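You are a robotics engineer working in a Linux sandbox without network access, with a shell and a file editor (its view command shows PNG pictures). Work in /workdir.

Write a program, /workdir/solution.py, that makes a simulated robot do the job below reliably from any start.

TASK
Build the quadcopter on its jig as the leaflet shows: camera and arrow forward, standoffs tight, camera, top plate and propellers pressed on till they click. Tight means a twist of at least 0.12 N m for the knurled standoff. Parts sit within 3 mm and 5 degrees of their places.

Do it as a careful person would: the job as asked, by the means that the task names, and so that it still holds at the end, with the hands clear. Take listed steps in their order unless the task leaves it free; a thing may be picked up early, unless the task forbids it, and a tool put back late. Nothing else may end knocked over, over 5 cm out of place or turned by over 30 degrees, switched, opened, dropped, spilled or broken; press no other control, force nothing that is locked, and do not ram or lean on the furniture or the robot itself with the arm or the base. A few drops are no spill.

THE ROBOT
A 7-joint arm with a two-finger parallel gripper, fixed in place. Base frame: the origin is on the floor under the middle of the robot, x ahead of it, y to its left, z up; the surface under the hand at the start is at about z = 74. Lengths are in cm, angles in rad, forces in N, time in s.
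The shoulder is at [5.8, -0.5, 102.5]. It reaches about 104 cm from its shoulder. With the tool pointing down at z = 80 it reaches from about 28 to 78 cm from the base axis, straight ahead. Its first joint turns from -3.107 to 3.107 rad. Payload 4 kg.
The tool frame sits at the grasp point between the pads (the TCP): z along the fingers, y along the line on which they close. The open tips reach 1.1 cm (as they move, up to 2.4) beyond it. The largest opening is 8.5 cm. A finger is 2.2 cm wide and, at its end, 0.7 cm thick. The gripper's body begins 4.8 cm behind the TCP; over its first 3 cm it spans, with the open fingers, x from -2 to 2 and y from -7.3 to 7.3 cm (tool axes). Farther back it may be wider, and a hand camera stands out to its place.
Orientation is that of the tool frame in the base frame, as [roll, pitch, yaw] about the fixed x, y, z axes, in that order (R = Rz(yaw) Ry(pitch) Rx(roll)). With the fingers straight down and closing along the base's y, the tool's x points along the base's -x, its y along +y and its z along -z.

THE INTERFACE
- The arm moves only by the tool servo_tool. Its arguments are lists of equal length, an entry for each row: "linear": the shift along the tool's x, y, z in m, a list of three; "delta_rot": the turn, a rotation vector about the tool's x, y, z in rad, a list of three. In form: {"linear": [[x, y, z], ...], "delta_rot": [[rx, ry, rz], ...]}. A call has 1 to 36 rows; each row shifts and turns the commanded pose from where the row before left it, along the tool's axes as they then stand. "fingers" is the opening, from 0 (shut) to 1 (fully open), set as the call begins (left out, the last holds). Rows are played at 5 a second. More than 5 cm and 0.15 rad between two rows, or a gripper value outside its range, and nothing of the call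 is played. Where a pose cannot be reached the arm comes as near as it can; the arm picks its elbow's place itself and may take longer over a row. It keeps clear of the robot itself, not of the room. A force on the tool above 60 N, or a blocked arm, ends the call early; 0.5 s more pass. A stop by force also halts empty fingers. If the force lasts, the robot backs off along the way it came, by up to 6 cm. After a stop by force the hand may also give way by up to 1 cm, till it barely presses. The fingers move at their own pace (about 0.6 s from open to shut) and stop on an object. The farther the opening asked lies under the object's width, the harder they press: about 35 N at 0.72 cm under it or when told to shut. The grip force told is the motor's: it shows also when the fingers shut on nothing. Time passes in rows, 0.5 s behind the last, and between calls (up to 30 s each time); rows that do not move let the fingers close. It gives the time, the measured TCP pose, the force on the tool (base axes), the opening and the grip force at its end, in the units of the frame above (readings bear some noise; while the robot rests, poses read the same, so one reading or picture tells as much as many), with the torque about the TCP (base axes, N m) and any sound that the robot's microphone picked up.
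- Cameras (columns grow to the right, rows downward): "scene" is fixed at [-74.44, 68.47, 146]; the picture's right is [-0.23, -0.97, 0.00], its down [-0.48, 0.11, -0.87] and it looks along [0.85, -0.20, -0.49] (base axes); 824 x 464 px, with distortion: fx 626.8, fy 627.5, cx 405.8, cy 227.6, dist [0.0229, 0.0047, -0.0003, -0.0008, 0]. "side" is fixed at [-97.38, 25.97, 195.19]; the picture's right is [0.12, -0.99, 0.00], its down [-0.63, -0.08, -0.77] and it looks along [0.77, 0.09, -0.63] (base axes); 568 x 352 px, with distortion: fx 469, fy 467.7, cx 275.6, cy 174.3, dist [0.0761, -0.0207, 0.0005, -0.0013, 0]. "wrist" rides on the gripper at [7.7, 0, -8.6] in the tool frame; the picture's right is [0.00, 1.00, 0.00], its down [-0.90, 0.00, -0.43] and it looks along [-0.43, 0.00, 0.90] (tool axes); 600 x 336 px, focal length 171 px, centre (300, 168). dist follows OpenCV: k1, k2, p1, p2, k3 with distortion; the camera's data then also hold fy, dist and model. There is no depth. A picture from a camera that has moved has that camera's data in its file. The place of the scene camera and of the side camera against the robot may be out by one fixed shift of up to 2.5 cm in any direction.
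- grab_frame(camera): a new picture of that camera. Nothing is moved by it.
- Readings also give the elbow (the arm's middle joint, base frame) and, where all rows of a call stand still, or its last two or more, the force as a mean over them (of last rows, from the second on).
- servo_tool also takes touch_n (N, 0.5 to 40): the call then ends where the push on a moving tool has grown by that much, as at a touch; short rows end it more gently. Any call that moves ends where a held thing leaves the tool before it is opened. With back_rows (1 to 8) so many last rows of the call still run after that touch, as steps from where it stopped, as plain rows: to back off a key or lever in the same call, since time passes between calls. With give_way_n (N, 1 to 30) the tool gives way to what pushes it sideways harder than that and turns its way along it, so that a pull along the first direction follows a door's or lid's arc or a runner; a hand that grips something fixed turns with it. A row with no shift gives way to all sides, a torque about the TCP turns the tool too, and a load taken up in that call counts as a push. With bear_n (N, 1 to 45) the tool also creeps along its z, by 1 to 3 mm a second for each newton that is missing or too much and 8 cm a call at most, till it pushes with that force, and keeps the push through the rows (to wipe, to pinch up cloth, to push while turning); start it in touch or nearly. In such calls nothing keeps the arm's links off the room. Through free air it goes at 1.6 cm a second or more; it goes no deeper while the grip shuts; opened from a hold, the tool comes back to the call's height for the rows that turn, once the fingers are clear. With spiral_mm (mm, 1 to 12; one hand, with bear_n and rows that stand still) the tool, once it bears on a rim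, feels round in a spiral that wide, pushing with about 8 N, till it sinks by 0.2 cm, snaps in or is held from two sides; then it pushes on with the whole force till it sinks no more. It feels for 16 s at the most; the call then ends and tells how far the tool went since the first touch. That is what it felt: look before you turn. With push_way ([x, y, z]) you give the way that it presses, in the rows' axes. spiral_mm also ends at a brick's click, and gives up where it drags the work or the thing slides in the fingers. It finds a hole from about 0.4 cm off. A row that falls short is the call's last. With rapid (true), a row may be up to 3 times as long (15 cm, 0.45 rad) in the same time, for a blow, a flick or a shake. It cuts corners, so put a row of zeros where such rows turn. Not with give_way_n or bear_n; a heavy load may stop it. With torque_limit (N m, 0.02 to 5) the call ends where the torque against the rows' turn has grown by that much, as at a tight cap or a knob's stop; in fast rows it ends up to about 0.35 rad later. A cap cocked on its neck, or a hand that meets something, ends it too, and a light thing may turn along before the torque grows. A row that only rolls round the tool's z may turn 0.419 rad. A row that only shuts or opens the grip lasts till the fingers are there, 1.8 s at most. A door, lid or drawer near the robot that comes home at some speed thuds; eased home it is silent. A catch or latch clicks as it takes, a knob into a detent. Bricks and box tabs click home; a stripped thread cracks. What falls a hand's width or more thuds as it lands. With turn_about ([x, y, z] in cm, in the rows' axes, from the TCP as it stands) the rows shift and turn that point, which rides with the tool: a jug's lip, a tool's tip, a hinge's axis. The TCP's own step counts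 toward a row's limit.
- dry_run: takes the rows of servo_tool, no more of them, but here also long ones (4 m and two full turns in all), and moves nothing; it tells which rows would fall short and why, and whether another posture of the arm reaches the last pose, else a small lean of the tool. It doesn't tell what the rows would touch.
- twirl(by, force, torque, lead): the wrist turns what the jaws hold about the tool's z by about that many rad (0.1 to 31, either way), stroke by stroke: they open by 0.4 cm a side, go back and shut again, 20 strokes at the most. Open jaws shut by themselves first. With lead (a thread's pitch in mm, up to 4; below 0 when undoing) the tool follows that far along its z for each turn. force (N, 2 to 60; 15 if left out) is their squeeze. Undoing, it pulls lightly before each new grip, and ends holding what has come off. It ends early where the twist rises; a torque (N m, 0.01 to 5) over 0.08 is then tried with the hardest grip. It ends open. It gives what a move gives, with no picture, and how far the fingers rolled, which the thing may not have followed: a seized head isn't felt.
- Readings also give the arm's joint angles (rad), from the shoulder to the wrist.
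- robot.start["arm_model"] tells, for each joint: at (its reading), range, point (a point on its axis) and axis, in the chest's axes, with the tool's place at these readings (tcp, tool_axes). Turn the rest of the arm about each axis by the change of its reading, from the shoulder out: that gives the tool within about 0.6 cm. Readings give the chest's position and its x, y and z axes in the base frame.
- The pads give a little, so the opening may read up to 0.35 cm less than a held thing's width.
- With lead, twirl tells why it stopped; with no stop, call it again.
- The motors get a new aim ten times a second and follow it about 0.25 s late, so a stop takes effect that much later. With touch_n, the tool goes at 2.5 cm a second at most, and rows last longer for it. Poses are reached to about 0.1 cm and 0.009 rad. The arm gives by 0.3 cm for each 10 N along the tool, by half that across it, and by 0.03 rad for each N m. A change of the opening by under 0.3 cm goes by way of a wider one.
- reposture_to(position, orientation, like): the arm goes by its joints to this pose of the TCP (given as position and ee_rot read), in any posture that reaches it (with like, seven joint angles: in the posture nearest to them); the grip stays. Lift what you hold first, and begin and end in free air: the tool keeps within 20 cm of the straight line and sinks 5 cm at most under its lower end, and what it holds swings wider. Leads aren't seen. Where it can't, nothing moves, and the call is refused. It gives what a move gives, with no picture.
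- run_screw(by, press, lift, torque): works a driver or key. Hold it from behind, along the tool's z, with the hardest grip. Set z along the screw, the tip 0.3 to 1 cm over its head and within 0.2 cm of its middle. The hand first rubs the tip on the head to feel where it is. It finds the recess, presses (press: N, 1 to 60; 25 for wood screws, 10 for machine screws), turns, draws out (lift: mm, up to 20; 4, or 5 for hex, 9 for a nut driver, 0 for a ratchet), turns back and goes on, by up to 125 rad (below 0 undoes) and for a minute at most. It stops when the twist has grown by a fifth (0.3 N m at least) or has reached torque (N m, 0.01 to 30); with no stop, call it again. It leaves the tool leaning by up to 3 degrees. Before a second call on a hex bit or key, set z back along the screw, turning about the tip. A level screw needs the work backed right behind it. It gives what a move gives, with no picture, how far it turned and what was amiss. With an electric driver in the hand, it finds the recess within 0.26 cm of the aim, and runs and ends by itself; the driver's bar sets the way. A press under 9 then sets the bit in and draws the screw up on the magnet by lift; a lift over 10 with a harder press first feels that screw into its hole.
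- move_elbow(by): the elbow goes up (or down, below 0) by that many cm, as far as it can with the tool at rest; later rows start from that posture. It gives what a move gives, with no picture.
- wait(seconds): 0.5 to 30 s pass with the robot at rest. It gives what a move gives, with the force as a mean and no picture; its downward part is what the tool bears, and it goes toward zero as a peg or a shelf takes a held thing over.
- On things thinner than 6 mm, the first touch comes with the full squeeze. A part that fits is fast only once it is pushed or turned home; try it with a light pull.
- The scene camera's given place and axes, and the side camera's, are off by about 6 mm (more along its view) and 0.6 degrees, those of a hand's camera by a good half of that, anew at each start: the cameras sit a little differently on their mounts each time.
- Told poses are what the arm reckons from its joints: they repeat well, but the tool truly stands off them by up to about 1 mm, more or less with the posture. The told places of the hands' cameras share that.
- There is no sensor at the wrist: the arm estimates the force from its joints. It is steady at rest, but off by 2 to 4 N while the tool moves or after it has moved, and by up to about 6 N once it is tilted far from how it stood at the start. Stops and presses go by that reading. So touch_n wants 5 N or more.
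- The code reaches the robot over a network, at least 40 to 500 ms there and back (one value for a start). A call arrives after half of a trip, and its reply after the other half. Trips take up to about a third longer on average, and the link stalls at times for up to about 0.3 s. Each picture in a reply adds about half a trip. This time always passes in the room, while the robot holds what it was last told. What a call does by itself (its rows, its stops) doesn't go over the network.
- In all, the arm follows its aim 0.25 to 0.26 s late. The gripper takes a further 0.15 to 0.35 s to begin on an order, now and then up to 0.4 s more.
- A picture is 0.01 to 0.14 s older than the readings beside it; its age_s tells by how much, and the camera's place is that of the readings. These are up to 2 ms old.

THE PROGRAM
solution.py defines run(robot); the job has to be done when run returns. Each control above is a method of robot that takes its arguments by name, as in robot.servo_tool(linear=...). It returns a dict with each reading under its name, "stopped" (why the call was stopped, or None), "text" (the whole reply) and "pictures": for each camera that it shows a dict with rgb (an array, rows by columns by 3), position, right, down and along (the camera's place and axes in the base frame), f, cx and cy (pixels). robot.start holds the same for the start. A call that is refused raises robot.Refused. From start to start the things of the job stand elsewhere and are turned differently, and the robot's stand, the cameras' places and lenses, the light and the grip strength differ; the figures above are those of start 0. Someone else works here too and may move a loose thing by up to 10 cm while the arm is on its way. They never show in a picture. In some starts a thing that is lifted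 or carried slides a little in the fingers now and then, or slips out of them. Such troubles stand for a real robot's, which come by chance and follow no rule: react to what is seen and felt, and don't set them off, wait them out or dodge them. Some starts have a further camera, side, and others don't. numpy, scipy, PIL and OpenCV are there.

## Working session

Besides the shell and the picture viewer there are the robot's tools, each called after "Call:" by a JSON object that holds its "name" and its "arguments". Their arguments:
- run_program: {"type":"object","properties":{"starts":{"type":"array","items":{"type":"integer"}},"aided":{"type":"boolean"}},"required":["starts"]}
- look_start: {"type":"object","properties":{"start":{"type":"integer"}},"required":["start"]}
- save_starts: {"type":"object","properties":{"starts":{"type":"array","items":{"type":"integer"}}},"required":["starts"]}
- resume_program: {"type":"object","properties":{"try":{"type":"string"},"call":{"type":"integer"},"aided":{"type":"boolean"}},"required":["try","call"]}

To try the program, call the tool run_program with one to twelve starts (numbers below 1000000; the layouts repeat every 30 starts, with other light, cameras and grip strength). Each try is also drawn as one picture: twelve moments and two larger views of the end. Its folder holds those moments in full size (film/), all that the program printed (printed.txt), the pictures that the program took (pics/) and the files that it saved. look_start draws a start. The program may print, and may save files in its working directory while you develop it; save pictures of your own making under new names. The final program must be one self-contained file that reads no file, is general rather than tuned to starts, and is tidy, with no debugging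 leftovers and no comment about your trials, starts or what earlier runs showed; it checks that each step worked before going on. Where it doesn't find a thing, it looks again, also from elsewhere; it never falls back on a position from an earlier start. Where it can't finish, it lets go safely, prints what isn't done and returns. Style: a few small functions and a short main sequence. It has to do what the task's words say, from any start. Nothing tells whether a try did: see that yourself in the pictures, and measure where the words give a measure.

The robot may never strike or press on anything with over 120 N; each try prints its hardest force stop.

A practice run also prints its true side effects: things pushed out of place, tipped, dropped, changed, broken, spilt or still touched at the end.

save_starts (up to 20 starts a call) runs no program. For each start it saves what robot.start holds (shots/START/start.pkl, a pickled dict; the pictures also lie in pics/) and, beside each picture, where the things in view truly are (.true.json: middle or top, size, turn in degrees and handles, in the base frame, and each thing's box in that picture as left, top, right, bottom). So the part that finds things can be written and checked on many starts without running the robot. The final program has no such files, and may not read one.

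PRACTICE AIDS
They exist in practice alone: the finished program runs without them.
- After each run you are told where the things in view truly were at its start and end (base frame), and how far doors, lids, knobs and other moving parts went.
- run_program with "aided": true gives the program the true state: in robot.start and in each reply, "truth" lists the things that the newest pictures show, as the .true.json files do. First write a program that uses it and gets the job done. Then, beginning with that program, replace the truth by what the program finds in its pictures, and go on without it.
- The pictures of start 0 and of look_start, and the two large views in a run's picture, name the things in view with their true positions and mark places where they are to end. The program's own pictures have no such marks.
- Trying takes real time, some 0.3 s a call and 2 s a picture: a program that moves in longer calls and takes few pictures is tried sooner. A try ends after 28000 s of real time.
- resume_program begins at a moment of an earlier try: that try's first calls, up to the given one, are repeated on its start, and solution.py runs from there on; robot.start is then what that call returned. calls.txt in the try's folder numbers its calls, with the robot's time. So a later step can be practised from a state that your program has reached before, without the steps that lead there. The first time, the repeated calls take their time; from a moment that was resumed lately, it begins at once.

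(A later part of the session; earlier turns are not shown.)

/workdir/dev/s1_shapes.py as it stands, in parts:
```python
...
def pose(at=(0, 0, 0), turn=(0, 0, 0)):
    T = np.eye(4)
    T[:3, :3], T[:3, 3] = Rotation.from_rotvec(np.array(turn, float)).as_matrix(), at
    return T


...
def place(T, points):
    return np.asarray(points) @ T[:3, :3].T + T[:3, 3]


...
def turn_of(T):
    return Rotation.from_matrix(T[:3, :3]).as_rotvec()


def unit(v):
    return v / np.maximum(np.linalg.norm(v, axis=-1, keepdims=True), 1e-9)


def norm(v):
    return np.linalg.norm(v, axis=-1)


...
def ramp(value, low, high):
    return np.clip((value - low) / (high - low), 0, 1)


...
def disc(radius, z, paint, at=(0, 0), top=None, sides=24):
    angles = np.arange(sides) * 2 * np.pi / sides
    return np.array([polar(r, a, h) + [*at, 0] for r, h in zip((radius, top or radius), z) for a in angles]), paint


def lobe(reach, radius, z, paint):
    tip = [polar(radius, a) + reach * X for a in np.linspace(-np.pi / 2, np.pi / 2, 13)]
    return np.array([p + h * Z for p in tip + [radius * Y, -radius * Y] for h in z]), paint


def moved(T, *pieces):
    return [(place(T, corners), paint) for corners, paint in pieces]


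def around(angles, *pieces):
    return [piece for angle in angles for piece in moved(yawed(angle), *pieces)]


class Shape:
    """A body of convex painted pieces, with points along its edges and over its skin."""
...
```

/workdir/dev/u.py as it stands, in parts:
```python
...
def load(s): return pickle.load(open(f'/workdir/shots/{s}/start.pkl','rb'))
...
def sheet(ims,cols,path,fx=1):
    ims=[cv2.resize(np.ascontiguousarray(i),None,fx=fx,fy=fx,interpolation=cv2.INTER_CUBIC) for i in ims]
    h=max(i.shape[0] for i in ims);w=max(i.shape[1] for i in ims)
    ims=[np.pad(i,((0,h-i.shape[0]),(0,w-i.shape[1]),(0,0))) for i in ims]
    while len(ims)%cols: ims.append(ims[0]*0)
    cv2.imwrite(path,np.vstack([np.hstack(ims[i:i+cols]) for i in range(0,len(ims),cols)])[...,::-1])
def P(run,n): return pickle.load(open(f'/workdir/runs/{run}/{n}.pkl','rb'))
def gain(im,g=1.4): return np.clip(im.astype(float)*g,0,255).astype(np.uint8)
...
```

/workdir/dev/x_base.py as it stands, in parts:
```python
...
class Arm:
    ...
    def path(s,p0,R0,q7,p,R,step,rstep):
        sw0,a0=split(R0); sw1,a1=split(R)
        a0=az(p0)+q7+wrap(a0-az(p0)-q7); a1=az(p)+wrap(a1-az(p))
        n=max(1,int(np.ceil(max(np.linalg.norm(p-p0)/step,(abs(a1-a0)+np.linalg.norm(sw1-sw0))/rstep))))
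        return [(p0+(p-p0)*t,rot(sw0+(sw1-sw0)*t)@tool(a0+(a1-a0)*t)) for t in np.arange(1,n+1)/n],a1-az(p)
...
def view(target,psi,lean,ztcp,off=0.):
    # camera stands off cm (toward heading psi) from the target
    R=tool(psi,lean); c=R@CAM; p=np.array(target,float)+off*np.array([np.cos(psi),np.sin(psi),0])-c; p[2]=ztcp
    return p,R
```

View /tmp/a.png

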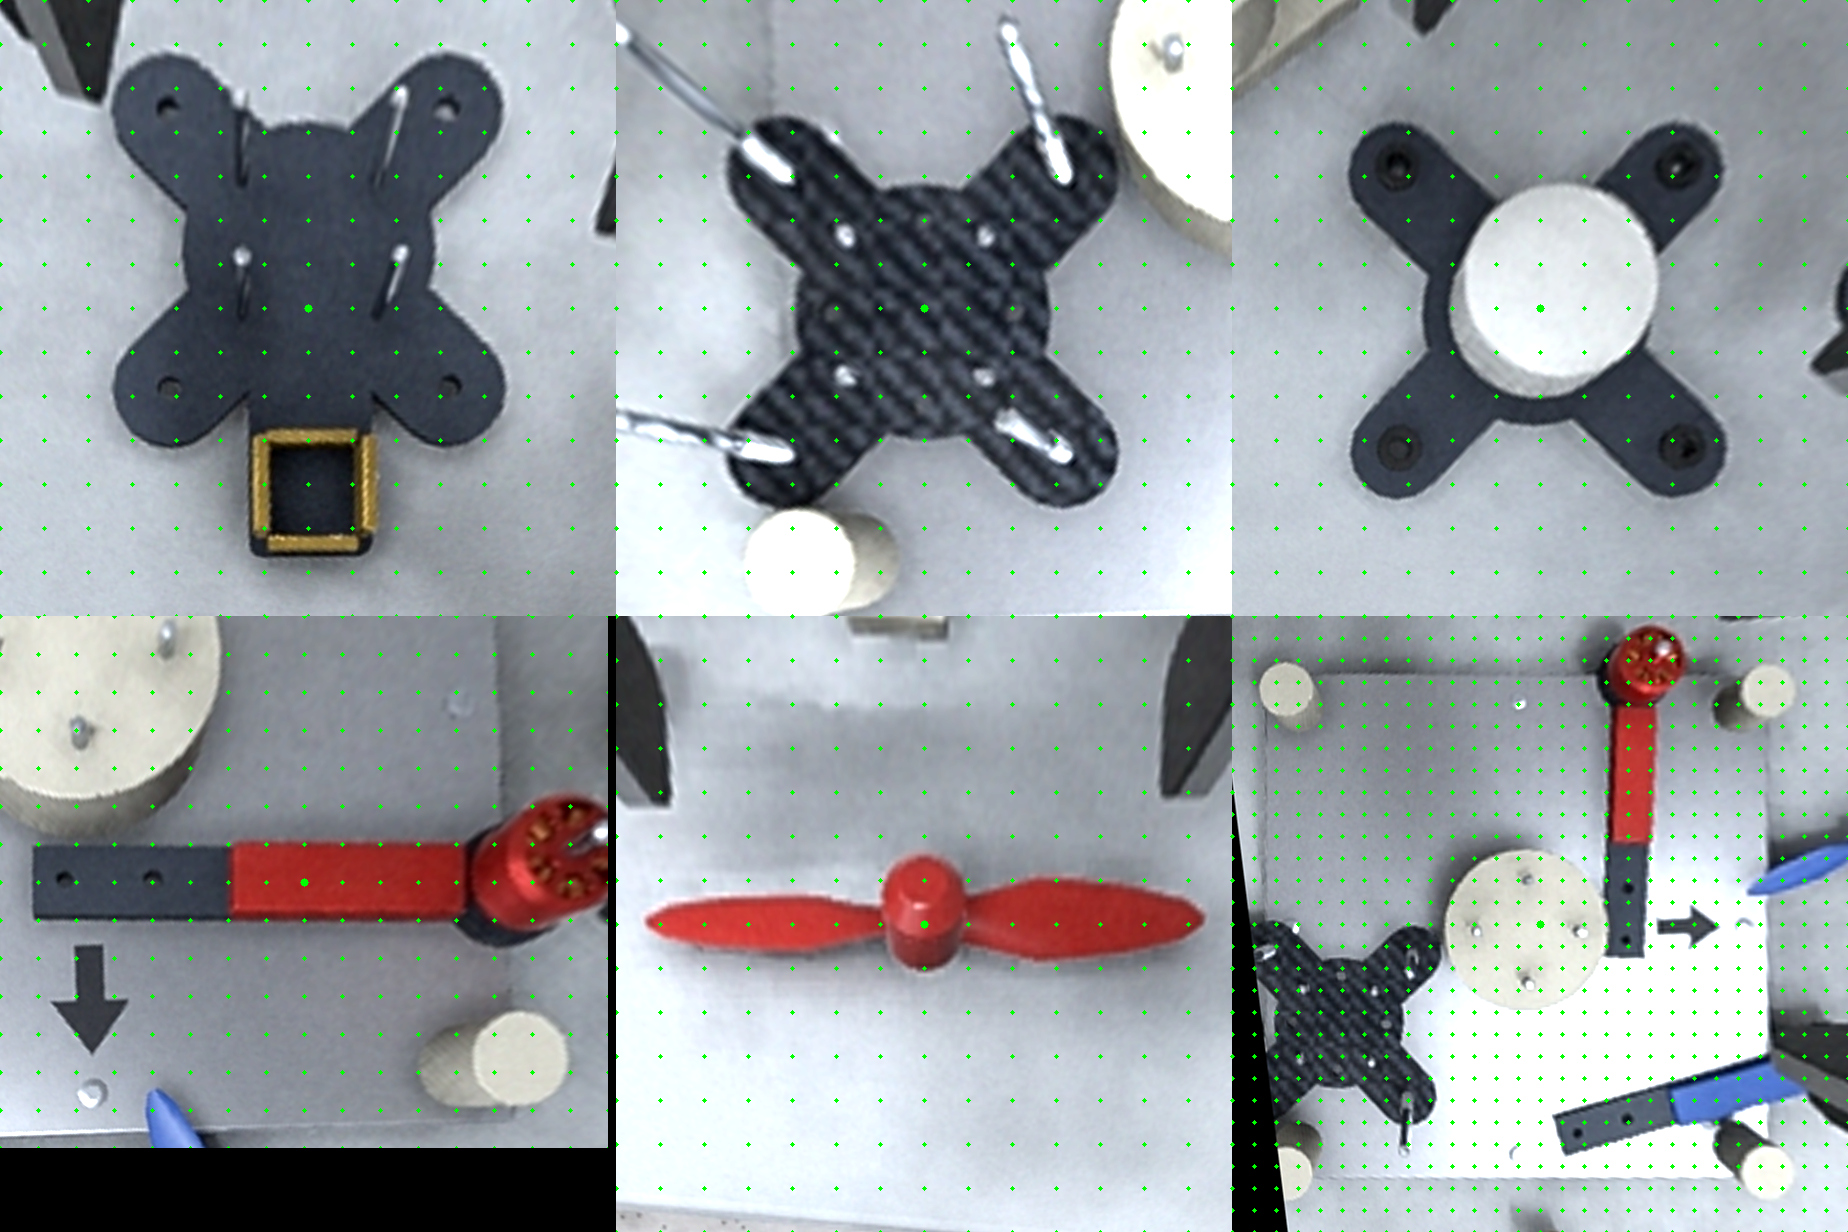

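```bash
cd /workdir && cat > dev/s3_sight.py <<'E'


# ---------------------------------------------------------------- pictures

# Hue, hue tolerance, saturation range and brightness range of each paint; the bench has brightness 1.
LOOKS = np.array([[2, 9, .55, 1, .25, 9], [218, 12, .5, 1, .25, 9], [22, 6, .6, 1, .5, 9], [46, 9, .45, 1, .3, 9],
                  [135, 25, .4, 1, .15, 9], [0, 180, 0, .45, 0, .5], [48, 22, .11, .33, .45, 9],
                  [0, 180, 0, .2, 1.15, 9], [0, 180, 0, .2, .5, 9], [0, 180, 0, .1, .65, 9]], np.float32)


def likeness(colours, paint):
    """How much the colours look like the paint, from 0 to 1."""
    hsv = cv2.cvtColor(np.float32(colours).reshape(-1, 1, 3), cv2.COLOR_RGB2HSV).reshape(colours.shape)
    hue, sat, bright = np.moveaxis(hsv, -1, 0)
    middle, spread, sat_low, sat_high, low, high = np.moveaxis(LOOKS[paint], -1, 0)
    return (ramp(abs((hue - middle + 180) % 360 - 180), spread + 9, spread)
            * ramp(sat, 0.55 * sat_low - 0.01, sat_low) * ramp(sat, sat_high + 0.15, sat_high)
            * ramp(bright, 0.6 * low - 0.01, low) * ramp(bright, 1.45 * high, high))


class View:
    """A picture of the hand camera. `mount` corrects the told camera pose and is shared by all views."""

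    def __init__(self, picture, tool, width, mount):
        rgb = np.float32(picture["rgb"])
        upper = rgb[:int(0.58 * len(rgb)):3, ::3].reshape(-1, 3)
        level = upper.mean(1)
        plain = (level > np.percentile(level, 35)) & (np.ptp(upper, axis=1) < 0.25 * level)
        self.white = np.median(upper[plain] if plain.any() else upper, axis=0)
        self.rgb, self.tool, self.width, self.mount = np.uint8(rgb), tool, width, mount
        self.told = pose(picture["position"])
        self.told[:3, :3] = Rotation.from_matrix(np.c_[picture["right"], picture["down"], picture["along"]]).as_matrix()
        self.focal, self.centre = picture["f"], np.array([picture["cx"], picture["cy"]]) - 0.5
        self.size = np.array(rgb.shape[1::-1])

    @property
    def camera(self):
        return self.told @ self.mount

    @property
    def image(self):
        return self.rgb / self.white

    def pixels(self, points):
        local = place(inv(self.camera), points)
        return self.centre + self.focal * local[..., :2] / np.maximum(local[..., 2:], 1e-3)

    def shows(self, pixels, margin=1):
        return ((pixels >= margin) & (pixels <= self.size - 1 - margin)).all(-1)

    def colours(self, pixels):
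        return sample(self.image, pixels)

    def cast(self, things, points):
        """Distance to and paint of what is seen first toward each point."""
        eye = self.camera[:3, 3]
        rays = unit(points - eye)
        first, paints = np.full(len(rays), np.inf), np.full(len(rays), GREY)
        for shape, T in things:
            distance, paint = shape.cast(place(inv(T), eye), rays @ T[:3, :3])
            paints = np.where(distance < first, paint, paints)
            first = np.minimum(first, distance)
        return first, paints

    @property
    def hand(self):
        return hand_shape(round(self.width, 1)), self.tool


def sample(image, pixels):
    grid = np.float32(pixels).reshape(len(pixels), -1, 2)
    return cv2.remap(image, grid, None, cv2.INTER_LINEAR, borderMode=cv2.BORDER_REPLICATE).reshape(
        pixels.shape[:-1] + image.shape[2:])


# ---------------------------------------------------------------- fitting shapes to edges

def outline(shape, T, view, others):
    """The shape's edge points that the view can see, with their outward normals and the paints on both sides."""
    eye = place(inv(T), view.camera[:3, 3])
    sight = unit(shape.edge - eye)
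    left, right = (sight * shape.left).sum(1), (sight * shape.right).sum(1)
    crease = (np.maximum(left, right) < -0.25) & ((shape.left * shape.right).sum(1) < 0.5)
    index = np.flatnonzero(((left * right < 0) | crease) & (shape.edge_paint != STEEL))
    points = place(T, shape.edge[index])
    keep = view.shows(view.pixels(points), 3) & (norm(np.cross(shape.along[index], sight[index])) > 0.3)
    index, points = index[keep], points[keep]
    out = unit(np.cross(shape.along[index], sight[index]))
    out *= np.sign((out * (shape.left + shape.right)[index]).sum(1))[:, None]
    out = out @ T[:3, :3].T
    distance = norm(points - view.camera[:3, 3])
    pixel = (distance / view.focal)[:, None] * out
    probes = np.vstack([points - 0.1 * pixel, points - 1.3 * pixel, points + 1.3 * pixel])
    own, paints = (a.reshape(3, -1) for a in view.cast([(shape, T)], probes))
    wide = np.vstack([points - 2 * pixel, points + 2 * pixel])
    foreign, beyond = (a.reshape(2, -1) for a in view.cast([view.hand, *others], wide))
    inner, outer = shape.edge_paint[index], np.where(own[2] < foreign[1], paints[2], beyond[1])
    keep = (own[0] > distance - 0.15) & (foreign.min(0) > distance - 0.1) & (paints[1] == inner) & (outer != STEEL)
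    keep &= (outer != inner) | (crease[index] & np.isin(inner, (BEIGE, WHITE, ORANGE)))
    return index[keep], out[keep], inner[keep], outer[keep]


def find_edges(view, points, out, inner, outer, reach):
    """Search the picture across each edge. Gives pixels, image normals, offsets along them and weights."""
    pixels = view.pixels(points)
    along = unit(view.pixels(points + 0.01 * np.cross(out, unit(points - view.camera[:3, 3]))) - pixels)
    normal = along[:, ::-1] * [1, -1]
    normal *= np.sign(((view.pixels(points + 0.01 * out) - pixels) * normal).sum(1))[:, None]
    steps = np.arange(-reach - 2, reach + 2.1, 0.5)
    line = pixels[:, None] + steps[:, None] * normal[:, None]
    colours = view.colours(line[:, :, None] + np.outer([-0.7, 0, 0.7], [1, 1]) * along[:, None, None]).mean(2)
    like = likeness(colours, inner[:, None])
    slope = norm(colours[:, 2:] - colours[:, :-2])
    before, here, after = slope[:, 2:-4], slope[:, 3:-3], slope[:, 4:-2]
    inside, outside = like[:, 1:-7], like[:, 7:-1]
    step = np.where((inner == outer)[:, None], 0.5 * inside * outside, inside * (1 - 0.85 * outside))
    quality = (here >= before) * (here > after) * here / (here + 0.15) * (0.05 + step)
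    best = (quality * np.exp(-0.5 * (steps[4:-4] / reach) ** 2)).argmax(1)
    at = np.arange(len(points)), best
    bend = np.minimum(before[at] - 2 * here[at] + after[at], -1e-6)
    offset = steps[4:-4][best] + np.clip(0.25 * (before[at] - after[at]) / bend, -0.25, 0.25)
    return pixels, normal, offset, quality[at]


class Edges:
    """The edges of one shape, as found in one view."""

    def __init__(self, shape, T, view, others, reach):
        self.view = view
        self.index, out, inner, outer = outline(shape, T, view, others)
        self.points = shape.edge[self.index]
        self.found = self.normal = np.zeros((0, 2))
        self.quality = np.zeros(0)
        if len(out):
            pixels, self.normal, offset, self.quality = find_edges(view, place(T, self.points), out, inner, outer, reach)
            self.found = pixels + offset[:, None] * self.normal

    def misfit(self, T):
        return ((self.view.pixels(place(T, self.points)) - self.found) * self.normal).sum(1)

    def slopes(self, T, pivot):
        """How the misfit changes with the shape's pose (about the pivot) and with the camera's mount."""
        camera, points = self.view.camera, place(T, self.points)
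        local = place(inv(camera), points)
        push = np.c_[self.normal, -(self.normal * local[:, :2]).sum(1) / local[:, 2]] * self.view.focal / local[:, 2:]
        world = push @ camera[:3, :3].T
        return np.c_[world, np.cross(points - pivot, world)], -np.c_[push, np.cross(local, push)]

    def weights(self, misfit, scale):
        return self.quality / (1 + (misfit / scale) ** 2) ** 2


def nudged(T, step, pivot):
    return pose(pivot + step[:3], step[3:]) @ pose(-pivot) @ T


def gap(T, origin, pivot):
    """The step that takes origin to T, about a pivot given in the shape's own frame."""
    return np.r_[place(T, pivot) - place(origin, pivot), turn_of(T @ inv(origin))]


def fit(shape, T, views, others=(), reaches=(6, 3, 2), slack=(2, 2, 1, .4, .4, .4), prior=None, axes=np.eye(3)):
    """Fit the pose to the views. slack tells how far it may stray from the prior, along and about the axes."""
    prior = T if prior is None else prior
    spring = np.kron(np.eye(2), axes.T) / np.array(slack)[:, None]
    spring = spring.T @ spring
    for reach in reaches:
        found = [Edges(shape, T, view, others, reach) for view in views]
        for scale in (reach, 0.5 * reach, 0.4 * reach):
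            pivot = place(T, shape.middle)
            H, g = spring.copy(), spring @ gap(T, prior, shape.middle)
            for edges in found:
                misfit, J = edges.misfit(T), edges.slopes(T, pivot)[0]
                weighted = J.T * edges.weights(misfit, scale)
                H, g = H + weighted @ J, g + weighted @ misfit
            T = nudged(T, -np.linalg.solve(H, g), pivot)
    return T, support(found, T)


def support(found, T):
    """The share of the expected edges that the pictures bear out."""
    hits = [ramp(e.quality, 0.05, 0.3) * ramp(abs(e.misfit(T)), 1.3, 0.5) for e in found]
    return sum(h.sum() for h in hits) / (sum(map(len, hits)) + 5)
E
cat > dev/pm.py <<'E'
# parametric models (dev only)
from functools import lru_cache
def tip(w): return 1.1+np.sqrt(5.75**2-(w/2-.56)**2)-4.4
@lru_cache(None)
def hand_shape(w):
    y,t=w/2,tip(w)
    pad=box((-1.1,1.1),(y,y+.75),(t-3.8,t),DARK)
    back=(np.array([[a,b,c] for a in(-.8,.8) for b,c in[(y+.7,t-1),(y+1.5,t-2),(y+2,t-4),(y+.7,t-4)]]),DARK)
    link=(np.array([[a,b,c] for a in(-2,2) for b,c in[(y,t-3.8),(y+1.3,t-3.8),(y+3.1,t-5.5),(6.5,-9.5),(.5,-9.5),(.5,-8.3)]]),DARK)
    return Shape(around([0,np.pi],pad,back,link)+[box((-3.1,3.1),(-2,2),(-9,-6.9),DARK),disc(3.8,(-16,-8.2),DARK)],.5)
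D=dict(
 jig=dict(hr=3.3,hz=2.6,pr=1.1,pz=2.9,pd=14.,s=11.5,z=.6,a0=5.95,a1=7.3,a2=8.7,aw=.33,ah=.95),
 bot=dict(r=2.85,d=4.5,l=1.3,t=.35),
 clamp=dict(r=2.85,d=4.5,l=1.3,t=.35,n=7.,nw=1.4,c=5.45,ci=1.0,co=1.35,h1=1.25,h2=.85,h3=.85),
 top=dict(r=2.6,d=4.5,l=1.1,t=.3,pr=2.1,h=1.75),
 arm=dict(x0=1.35,w=.9,t=.5,s0=6.5,s1=12.4,sw=1.,sh=.9,pr=1.6,pt=.5,mr=1.4,m0=.7,m1=2.3,mt=1.25,m2=2.45,sz=0.),
 so=dict(r=.8,r0=.55,h0=1.8,h=3.2),
 cam=dict(a=.95,b=.95,h=2.2,lr=.6,lx=2.15,lz=1.35),
 esc=dict(a=1.75,b=1.75,z0=.1,z1=.3,sr=.33,h=.8,rx=1.15,r0=1.35,r1=1.8,rh=.8,cx=2.25,cr=.4,cz=.4,cl=.8,p=1.525),
 fc=dict(a=1.75,b=1.75,z0=.1,z1=.3,sr=.33,h=.7,rx=1.0,r0=1.3,r1=1.8,rh=.75,p=1.525),
 prop=dict(r=.9,h=1.2,rt=.5,ht=1.7,z=.6,w0=.4,w1=.75,w2=.65,w3=.4,w4=.1,t0=.3,t1=.3,t2=.2,t3=.1,t4=.02,L=6.35),
)
class O:
    def __init__(s,d): s.__dict__.update(d)
def build(k,d=None,paint=RED):
    p=O(d or D[k])
    if k=='jig': return [disc(p.hr,(p.z,p.hz),BEIGE,sides=48)]+around(DIAGONALS,disc(p.pr,(p.z,p.pz),BEIGE,(p.pd,0)))+[box((p.a0,p.a1),(-p.aw,p.aw),(p.z-.01,p.z+.01),DARK),(np.array([[x,y,z] for x,y in[(p.a1,p.ah),(p.a1,-p.ah),(p.a2,0)] for z in(p.z-.01,p.z+.01)]),DARK)]
    if k in('bot','clamp','top'):
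        L=[disc(p.r,(0,p.t),DARK,sides=36)]+around(DIAGONALS,lobe(p.d,p.l,(0,p.t),DARK))
        if k=='bot': L+=around(DIAGONALS,disc(.2,(p.t,4.9),STEEL,(4.5,0),sides=6))
        if k=='clamp': L+=around(DIAGONALS,disc(.15,(p.t,2.2),STEEL,(2.157,0),sides=6))+[box((0,p.n),(-p.nw,p.nw),(0,p.t),DARK),box((p.c-p.ci,p.c+p.ci),(p.ci,p.co),(p.t,p.h1),GOLD),box((p.c-p.ci,p.c+p.ci),(-p.co,-p.ci),(p.t,p.h1),GOLD),box((p.c+p.ci,p.c+p.co),(-p.ci,p.ci),(p.t,p.h2),GOLD),box((p.c-p.co,p.c-p.ci),(-p.ci,p.ci),(p.t,p.h3),GOLD)]
        if k=='top': L+=[disc(p.pr,(p.t,p.h),WHITE,sides=36)]
        return L
    if k=='arm': return [box((p.x0,13),(-p.w,p.w),(0,p.t),DARK),box((p.s0,p.s1),(-p.sw,p.sw),(p.sz,p.sh),paint),disc(p.pr,(0,p.pt),DARK,(14,0)),disc(p.mr,(p.m0,p.m1),paint,(14,0)),disc(p.mr,(p.m1,p.m2),paint,(14,0),p.mt),disc(1.25,(p.pt,p.m0),DARK,(14,0)),disc(.25,(p.m2,3.2),STEEL,(14,0),sides=6)]
    if k=='so': return [disc(p.r0,(0,p.h0),GOLD),disc(p.r,(p.h0,p.h),GOLD)]
    if k=='cam': return [box((-p.a,p.a),(-p.b,p.b),(0,p.h),ORANGE)]+moved(pose((0,0,p.lz),np.pi/2*Y),disc(p.lr,(p.a,p.lx),DARK))
    if k=='esc': return [box((-p.a,p.a),(-p.b,p.b),(p.z0,p.z1),BLUE)]+around(QUARTERS,disc(p.sr,(0,p.h),BLUE,(p.p,p.p),sides=12))+around([0,np.pi],box((-p.rx,p.rx),(p.r0,p.r1),(p.z0,p.rh),BLUE))+moved(pose((-p.cx,0,p.cz),np.pi/2*X),disc(p.cr,(-p.cl,p.cl),GOLD,sides=12))
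    if k=='fc': return [box((-p.a,p.a),(-p.b,p.b),(p.z0,p.z1),GREEN)]+around(QUARTERS,disc(p.sr,(0,p.h),GOLD,(p.p,p.p),sides=12))+around([0,np.pi],box((-p.rx,p.rx),(p.r0,p.r1),(p.z1,p.rh),WHITE))
    if k=='prop':
        S=[np.array([[x,s*w,p.z+s*t+e] for s in(-1,1) for e in(-.04,.04)]) for x,w,t in zip((.85,2.7,4.5,5.7,p.L),(p.w0,p.w1,p.w2,p.w3,p.w4),(p.t0,p.t1,p.t2,p.t3,p.t4))]
        return [disc(p.r,(0,p.h),paint),disc(p.r,(p.h,p.ht),paint,top=p.rt)]+around([0,np.pi],*[(np.vstack(S[i:i+2]),paint) for i in range(4)])
E
cat > dev/dims.py <<'E'
import sys; sys.path.insert(0,'/workdir/dev')
from u import *
for f in('s1_shapes','s3_sight','pm'): exec(open(f'/workdir/dev/{f}.py').read())
import glob,os
x=np.load('/workdir/dev/he22.npy'); mount=pose(x[:3],x[3:])
def mk(p,mount):
    T=np.eye(4);T[:3,:3]=p['R'];T[:3,3]=p['p'];return View(p,T,p['w'],mount)
V={os.path.basename(f)[:-4]:mk(pickle.load(open(f,'rb')),mount) for f in sorted(glob.glob('/workdir/runs/004_start22/*.pkl'))}
def pz(c,yaw,off=0): return pose(c,np.radians(yaw)*Z)@pose((off,0,0))
T=dict(jig=pz((36.3,43.4,74),-135),bot=pz((39.3,52.4,74.6),-137),clamp=pz((62.1,1.1,74),-53,-1.25),top=pz((60.6,14.7,74),-83),arm=pz((37.2,36.2,74.6),-47,-8.48),so=pz((24.9,52.9,74),0),cam=pz((77.7,21.4,74),67-90,-.6),esc=pz((43.9,25,75.2),-135,.4),fc=pz((49,31.5,74),-68-90),prop=pz((-3.1,58,74),-40))
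def draw(v,sh,T,others=(),r=None,S=5):
    e=Edges(sh,T,v,others,2); uv=v.pixels(place(T,e.points)); c=v.pixels(place(T,sh.middle)); 
    r=r or int(np.abs(uv-c).max()+6) if len(uv) else 40; S=380/2/r
    M=np.array([[S,0,190-S*c[0]],[0,S,190-S*c[1]]]); im=gain(cv2.warpAffine(v.rgb,M,(380,380),flags=cv2.INTER_CUBIC),1.4)
    m=e.misfit(T)
    for p,q,mm in zip(uv,e.quality,m): cv2.circle(im,tuple(np.int32((M@[*p,1])*16)),16,(0,255,0) if q>.15 and abs(mm)<.7 else (255,0,255),-1,cv2.LINE_AA,4)
    return im
def views_of(k): return [v for n,v in V.items() if n[:-1]==k or (k=='jig' and n[:-1] in('arm','bot'))]
if __name__=='__main__':
    OT=lambda k:[(Shape(build(j),.5),T[j]) for j in('bot','arm','jig') if j!=k] if k in('bot','arm','jig') else []
    for k in T:
        sh=Shape(build(k),.12); T[k],s=fit(sh,T[k],views_of(k),OT(k),(8,5,3,2)); print(k,T[k][:3,3].round(2),np.degrees(Rotation.from_matrix(T[k][:3,:3]).as_euler('xyz')).round(1),round(s,2))
    for k in T:
        y=np.arctan2(T[k][1,0],T[k][0,0]); T[k]=pose(np.r_[T[k][:2,3],dict(bot=74.6,arm=74.6,esc=75.2).get(k,74)],y*Z)
    fixed={'jig':[], 'esc':['z0'],'fc':['z0']}
    for it in range(4):
        # joint: mount + z0 + per part (x,y,yaw,dims)
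        cols={}; n=7
        for k in T: cols[k]=n; n+=3+len(D[k])
        H=np.zeros((n,n)); g=np.zeros(n)
        for k in T:
            pcs=build(k); sh=Shape(pcs,.12); names=list(D[k]); dX=np.zeros((len(names),len(sh.edge),3))
            Wt=[]
            for i,(c,_) in enumerate(pcs):
                idx=np.flatnonzero(sh.edge_piece==i); w=np.zeros((len(idx),len(c)))
                for r,j in enumerate(idx):
                    d=c-sh.edge[j]; s=d@sh.along[j]; on=np.flatnonzero(norm(d-np.outer(s,sh.along[j]))<1e-5); a,b=on[s[on].argmin()],on[s[on].argmax()]
                    w[r,a],w[r,b]=s[b]/(s[b]-s[a]),-s[a]/(s[b]-s[a])
                Wt.append((idx,w))
            for a,nm in enumerate(names):
                p2=build(k,{**D[k],nm:D[k][nm]+.001})
                for (idx,w),(c,_),(c2,_) in zip(Wt,pcs,p2): dX[a,idx]=w@(c2-c)/.001
            ot=OT(k); allm=[]
            for v in views_of(k):
                e=Edges(sh,T[k],v,ot,3 if it<2 else 2); m=e.misfit(T[k]); Jp,Jm=e.slopes(T[k],T[k][:3,3]); J=np.zeros((len(m),n)); c=cols[k]
                J[:,:6]=Jm; J[:,6]=Jp[:,2]; J[:,c:c+3]=Jp[:,[0,1,5]]; J[:,c+3:c+3+len(names)]=((dX[:,e.index]@T[k][:3,:3].T)*Jp[:,:3]).sum(2).T
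                w=e.weights(m,[3,2,1.2,1][it]); H+=(J.T*w)@J; g+=(J.T*w)@m; allm.append(m[e.quality>.2])
            if it==3: print(k,'med misfit',np.median(abs(np.concatenate(allm))).round(2))
        s=-np.linalg.solve(H+np.eye(n)*100,g); mount[:]=mount@pose(s[:3],s[3:6])
        for k in T:
            c=cols[k]; T[k]=nudged(T[k],np.array([s[c],s[c+1],s[6],0,0,s[c+2]]),T[k][:3,3])
            for a,nm in enumerate(D[k]): D[k][nm]+=s[c+3+a]
    print('mount',mount[:3,3].round(3),turn_of(mount).round(4),'z',T['jig'][2,3])
    L=[]
    for k in T:
        print(k,T[k][:3,3].round(2),np.degrees(turn_of(T[k])[2]).round(1),{a:round(float(b),2) for a,b in D[k].items()}); L.append(draw(views_of(k)[2],Shape(build(k),.15),T[k],OT(k)))
    sheet(L,5,'/tmp/a.png'); pickle.dump((D,T,mount),open('/workdir/dev/dims.pkl','wb'))
E
time python3 dev/dims.py
```

```text
jig [36.65 43.77 74.03] [  -0.    -0.4 -135.1] 0.42
bot [39.28 52.49 74.6 ] [   0.2   -0.3 -137. ] 0.84
clamp [61.3   2.16 73.98] [  0.    0.2 -52.6] 0.73
top [60.55 14.8  74.04] [ -0.2   0.  -82.7] 0.66
arm [31.42 42.47 74.71] [  1.3   1.1 -47. ] 0.58
so [24.93 52.99 74.06] [-0.7 -0.3 -4.2] 0.91
cam [77.21 21.72 73.93] [  0.1  -1.  -24.9] 0.71
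esc [43.63 24.78 75.31] [  -0.4    0.5 -135.1] 0.67
fc [48.95 31.59 74.23] [ 8.000e-01  1.000e-01 -1.584e+02] 0.54
prop [-3.05 58.08 74.01] [ -0.1  -0.  -39.9] 0.79
jig med misfit 0.19
bot med misfit 0.11
clamp med misfit 0.21
top med misfit 0.18
arm med misfit 0.17
so med misfit 0.2
cam med misfit 0.27
esc med misfit 0.24
fc med misfit 0.31
prop med misfit 0.18
mount [-0.247  0.37  -0.544] [0.0078 0.0031 0.002 ] z 74.0826592664201
jig [36.64 43.77 74.08] -135.0 {'hr': 3.38, 'hz': 2.42, 'pr': 1.08, 'pz': 2.7, 'pd': 13.99, 's': 11.5, 'z': 0.56, 'a0': 6.29, 'a1': 7.39, 'a2': 10.04, 'aw': 0.37, 'ah': 0.41}
bot [39.28 52.49 74.68] -136.9 {'r': 2.9, 'd': 4.48, 'l': 1.3, 't': 0.18}
clamp [61.29  2.16 74.08] -52.6 {'r': 2.93, 'd': 4.48, 'l': 1.32, 't': 0.1, 'n': 6.97, 'nw': 1.42, 'c': 5.59, 'ci': 1.0, 'co': 1.3, 'h1': 1.02, 'h2': 0.54, 'h3': 0.5}
top [60.54 14.79 74.08] -82.6 {'r': 2.61, 'd': 4.48, 'l': 1.12, 't': 0.11, 'pr': 1.99, 'h': 1.39}
arm [31.42 42.46 74.68] -47.2 {'x0': 1.36, 'w': 0.9, 't': 0.43, 's0': 6.5, 's1': 12.49, 'sw': 0.91, 'sh': 0.66, 'pr': 1.59, 'pt': 0.36, 'mr': 1.41, 'm0': 0.82, 'm1': 1.98, 'mt': 1.1, 'm2': 2.29, 'sz': 0.03}
so [24.91 53.02 74.08] -3.9 {'r': 0.8, 'r0': 0.59, 'h0': 1.76, 'h': 3.08}
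cam [77.16 21.69 74.08] -23.5 {'a': 0.96, 'b': 0.88, 'h': 1.96, 'lr': 0.61, 'lx': 2.06, 'lz': 1.21}
esc [43.63 24.77 75.28] -135.0 {'a': 1.85, 'b': 1.85, 'z0': 0.02, 'z1': 0.31, 'sr': 0.35, 'h': 0.68, 'rx': 1.05, 'r0': 1.35, 'r1': 1.85, 'rh': 0.66, 'cx': 2.27, 'cr': 0.4, 'cz': 0.34, 'cl': 0.78, 'p': 1.52}
fc [48.97 31.59 74.08] -158.4 {'a': 1.85, 'b': 1.74, 'z0': 0.15, 'z1': 0.27, 'sr': 0.36, 'h': 0.64, 'rx': 1.04, 'r0': 1.36, 'r1': 1.82, 'rh': 0.77, 'p': 1.5}
prop [-3.03 58.07 74.08] -39.7 {'r': 0.9, 'h': 1.19, 'rt': 0.5, 'ht': 1.7, 'z': 0.39, 'w0': 0.39, 'w1': 0.79, 'w2': 0.66, 'w3': 0.46, 'w4': 0.13, 't0': 0.16, 't1': 0.25, 't2': 0.15, 't3': 0.08, 't4': 0.02, 'L': 6.35}
real	0m9.564s
user	0m15.471s
sys	0m0.174s
```

View /tmp/a.png

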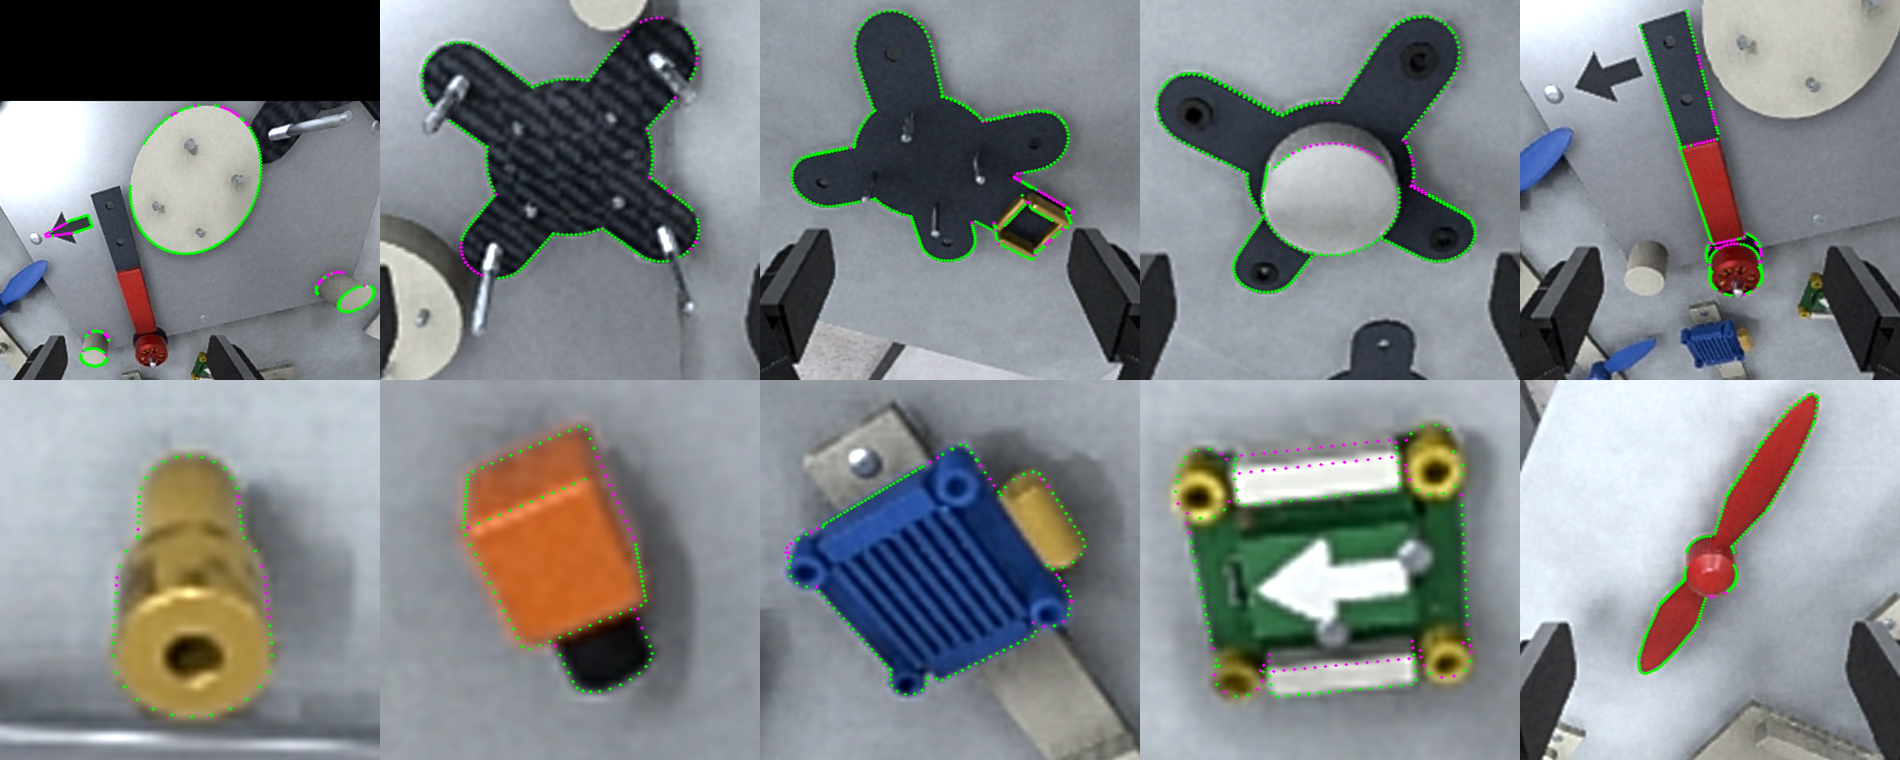

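```bash
cd /workdir && python3 - <<'E'
import re
s=open('dev/pm.py').read()
s=s.replace("jig=dict(hr=3.3,hz=2.6,pr=1.1,pz=2.9,pd=14.,s=11.5,z=.6,a0=5.95,a1=7.3,a2=8.7,aw=.33,ah=.95)","jig=dict(hr=3.4,hz=2.5,pr=1.1,pz=2.8,pd=14.,z=.6,a0=6.3,a1=7.7,a2=9.1,aw=.35,ah=1.0)")
s=s.replace("t=.35","t=.25").replace("l=1.1,t=.3,pr=2.1,h=1.75","l=1.1,t=.2,pr=2.,h=1.5").replace("c=5.45,ci=1.0,co=1.35,h1=1.25,h2=.85,h3=.85","c=5.6,ci=1.0,co=1.3,h1=1.1,h2=.6,h3=.6")
s=s.replace("sw=1.,sh=.9,pr=1.6,pt=.5,mr=1.4,m0=.7,m1=2.3,mt=1.25,m2=2.45","sw=.9,sh=.75,pr=1.6,pt=.5,mr=1.4,m0=.9,m1=2.1,mt=1.1,m2=2.4")
s=s.replace("cam=dict(a=.95,b=.95,h=2.2,lr=.6,lx=2.15,lz=1.35)","cam=dict(a=.95,b=.93,h=2.1,lr=.6,lx=2.1,lz=1.3)")
s=s.replace("fc=dict(a=1.75,b=1.75,z0=.1,z1=.3,sr=.33,h=.7,rx=1.0,r0=1.3,r1=1.8,rh=.75,p=1.525)","fc=dict(a=1.8,b=1.8,z0=.2,z1=.36,sr=.35,h=.72,rx=1.05,r0=1.35,r1=1.85,rh=.8,rz=.1,p=1.525,bx=1.1,by=.8,bz=.75,a0=-1.,a1=0.1,a2=1.1,aw=.22,ah=.68)")
s=s.replace("(p.z1,p.rh),WHITE))","(p.rz,p.rh),WHITE))+[box((-p.bx,p.bx),(-p.by,p.by),(p.z1,p.bz),GREEN),box((p.a0,p.a1),(-p.aw,p.aw),(p.bz-.01,p.bz+.02),WHITE),(np.array([[x,y,z] for x,y in[(p.a1,p.ah),(p.a1,-p.ah),(p.a2,0)] for z in(p.bz-.01,p.bz+.02)]),WHITE)]")
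open('dev/pm.py','w').write(s)
s=open('dev/dims.py').read()
s=s.replace("J[:,6]=Jp[:,2];","").replace("pz((36.3,43.4,74),-135)","pz((36.64,43.77,74),-135)").replace("for it in range(4)","for it in range(6)").replace("[3,2,1.2,1][it]","[3,2,1.2,1,1,1][it]").replace("it==3","it==5")
s=s.replace("    sheet(L,5","""    for k in('bot','clamp','top','so','prop','jig'):
        sh=Shape(build(k),.15); o=[]
        for v in views_of(k):
            T2,_=fit(sh,T[k],[v],OT(k),(2,2),(1,1,.001,1e-4,1e-4,.1)); o.append(gap(T2,T[k],sh.middle)[[0,1,5]]*[10,10,57])
        print(k,' '.join(str(a.round(1)) for a in o))
    sheet(L,5""")
open('dev/dims.py','w').write(s)
E
python3 dev/dims.py | tail -18
```

```text
prop med misfit 0.17
mount [-0.247  0.32  -0.477] [0.0074 0.0031 0.002 ] z 74.0
jig [36.64 43.77 74.  ] -135.0 {'hr': 3.38, 'hz': 2.42, 'pr': 1.08, 'pz': 2.7, 'pd': 14.0, 'z': 0.56, 'a0': 6.29, 'a1': 7.8, 'a2': 9.27, 'aw': 0.37, 'ah': 1.05}
bot [39.29 52.49 74.6 ] -136.9 {'r': 2.9, 'd': 4.48, 'l': 1.3, 't': 0.17}
clamp [61.29  2.16 74.  ] -52.6 {'r': 2.93, 'd': 4.48, 'l': 1.32, 't': 0.1, 'n': 6.96, 'nw': 1.43, 'c': 5.59, 'ci': 1.0, 'co': 1.3, 'h1': 1.02, 'h2': 0.54, 'h3': 0.51}
top [60.54 14.79 74.  ] -82.6 {'r': 2.61, 'd': 4.48, 'l': 1.12, 't': 0.11, 'pr': 1.99, 'h': 1.39}
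arm [31.42 42.46 74.6 ] -47.2 {'x0': 1.37, 'w': 0.9, 't': 0.44, 's0': 6.5, 's1': 12.49, 'sw': 0.91, 'sh': 0.66, 'pr': 1.59, 'pt': 0.32, 'mr': 1.41, 'm0': 0.82, 'm1': 1.98, 'mt': 1.05, 'm2': 2.34, 'sz': 0.03}
so [24.91 53.02 74.  ] -4.2 {'r': 0.8, 'r0': 0.59, 'h0': 1.76, 'h': 3.08}
cam [77.17 21.69 74.  ] -23.6 {'a': 0.96, 'b': 0.88, 'h': 1.96, 'lr': 0.61, 'lx': 2.07, 'lz': 1.2}
esc [43.63 24.77 75.2 ] -135.0 {'a': 1.85, 'b': 1.85, 'z0': 0.02, 'z1': 0.31, 'sr': 0.35, 'h': 0.68, 'rx': 1.05, 'r0': 1.35, 'r1': 1.85, 'rh': 0.67, 'cx': 2.27, 'cr': 0.4, 'cz': 0.34, 'cl': 0.78, 'p': 1.52}
fc [48.97 31.6  74.  ] -158.3 {'a': 1.86, 'b': 1.85, 'z0': 0.18, 'z1': 0.22, 'sr': 0.36, 'h': 0.64, 'rx': 1.05, 'r0': 1.34, 'r1': 1.85, 'rh': 0.72, 'rz': 0.72, 'p': 1.5, 'bx': 1.1, 'by': 0.78, 'bz': 0.71, 'a0': -1.02, 'a1': -0.01, 'a2': 1.02, 'aw': 0.28, 'ah': 0.74}
prop [-3.03 58.07 74.  ] -39.7 {'r': 0.9, 'h': 1.19, 'rt': 0.49, 'ht': 1.69, 'z': 0.4, 'w0': 0.39, 'w1': 0.79, 'w2': 0.66, 'w3': 0.46, 'w4': 0.13, 't0': 0.16, 't1': 0.25, 't2': 0.15, 't3': 0.08, 't4': 0.02, 'L': 6.35}
bot [0. 0. 0.] [-0.   0.1 -0. ] [-0.  0.  0.] [0.  0.1 0. ] [-0.  0.  0.] [ 0. -0.  0.]
clamp [0.1 0.2 0. ] [-0.1 -0.   0. ] [-0. -0. -0.] [-0.1 -0.  -0.1] [0.  0.1 0.1] [ 0.  -0.2 -0.1] [ 0. -0. -0.]
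top [-0.1  0.1 -0.1] [ 0.1 -0.1  0.1] [0. 0. 0.] [-0. -0.  0.] [-0.1  0.1 -0. ] [-0.1  0.1 -0. ] [ 0.1 -0.1  0. ]
so [-0.   0.1  0. ] [-0.2 -0.1  0.1] [ 0.1  0.1 -0.3] [0.1 0.1 0.1] [ 0.2 -0.1 -0. ] [ 0.1 -0.1  0.8] [-0.1 -0.   0. ]
prop [0. 0. 0.] [-0.1 -0.1  0.1] [-0.1  0.2 -0.1] [-0.1  0.1  0.1] [ 0.1 -0.2  0.1] [-0.1 -0.1  0. ] [-0.  -0.  -0.1]
jig [-0.1  0.2 -0. ] [-0.1 -0.2 -0. ] [ 0.1 -0.3  0. ] [ 0.2 -0.  -0.1] [-0.1 -0.2 -0. ] [ 0.1  0.3 -0. ] [ 0.2  0.1 -0. ] [-0.  -0.1  0. ] [ 0.   0.1 -0. ] [-0.1 -0.   0. ] [-0.1  0.   0. ] [ 0. -0. -0.] [ 0.2 -0.2  0. ] [-0.3  0.2 -0. ] [-0.2 -0.   0. ] [ 0.2  0.2 -0. ] [ 0.2  0.1 -0. ] [ 0.2 -0.   0.1]
```

```bash
cd /workdir
python3 - <<'E'
import sys; sys.path.insert(0,'/workdir/dev')
from u import *
for n in ['h0','h2','h5','m0','m3','m7']: print(n,P('006_start0',n)['q'],P('006_start4',n)['q'],P('006_start21',n)['q'])
sheet([P('006_start21','h3')['rgb'],P('006_start21','m3')['rgb'],P('006_start4','h2')['rgb'],P('006_start4','m6')['rgb']],2,'/tmp/a.png',1.5)
E
```

```text
h0 [-1.222  0.314 -0.471  1.538  0.145  1.323  2.059] [-1.037  0.288 -0.22   1.543  0.065  1.316  2.14 ] [-0.079  0.44   1.19   1.573 -0.41   1.412  2.632]
h2 [-0.407  0.4   -0.846  1.52   0.302  1.363  1.908] [-0.307  0.342 -0.66   1.534  0.211  1.333  1.998] [ 0.803  0.339  0.897  1.578 -0.279  1.354  2.506]
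h5 [ 0.908  0.522 -1.185  1.524  0.482  1.422  1.74 ] [ 0.951  0.475 -1.084  1.524  0.422  1.393  1.792] [ 1.6    0.281 -0.072  1.545  0.017  1.318  2.187]
m0 [ 1.342  0.723 -0.761  1.499  0.71   1.244  0.956] [ 1.382  0.705 -0.686  1.492  0.656  1.225  0.995] [ 1.726  0.595 -0.08   1.517  0.276  1.075  1.295]
m3 [ 0.422  0.649 -0.511  1.506  0.545  1.162  1.073] [ 0.478  0.632 -0.414  1.508  0.485  1.134  1.124] [0.864 0.588 0.213 1.529 0.093 1.051 1.454]
m7 [-0.726  0.597 -0.096  1.513  0.286  1.086  1.293] [-0.667  0.59  -0.005  1.515  0.237  1.077  1.332] [-0.291  0.639  0.616  1.538 -0.175  1.061  1.676]
```

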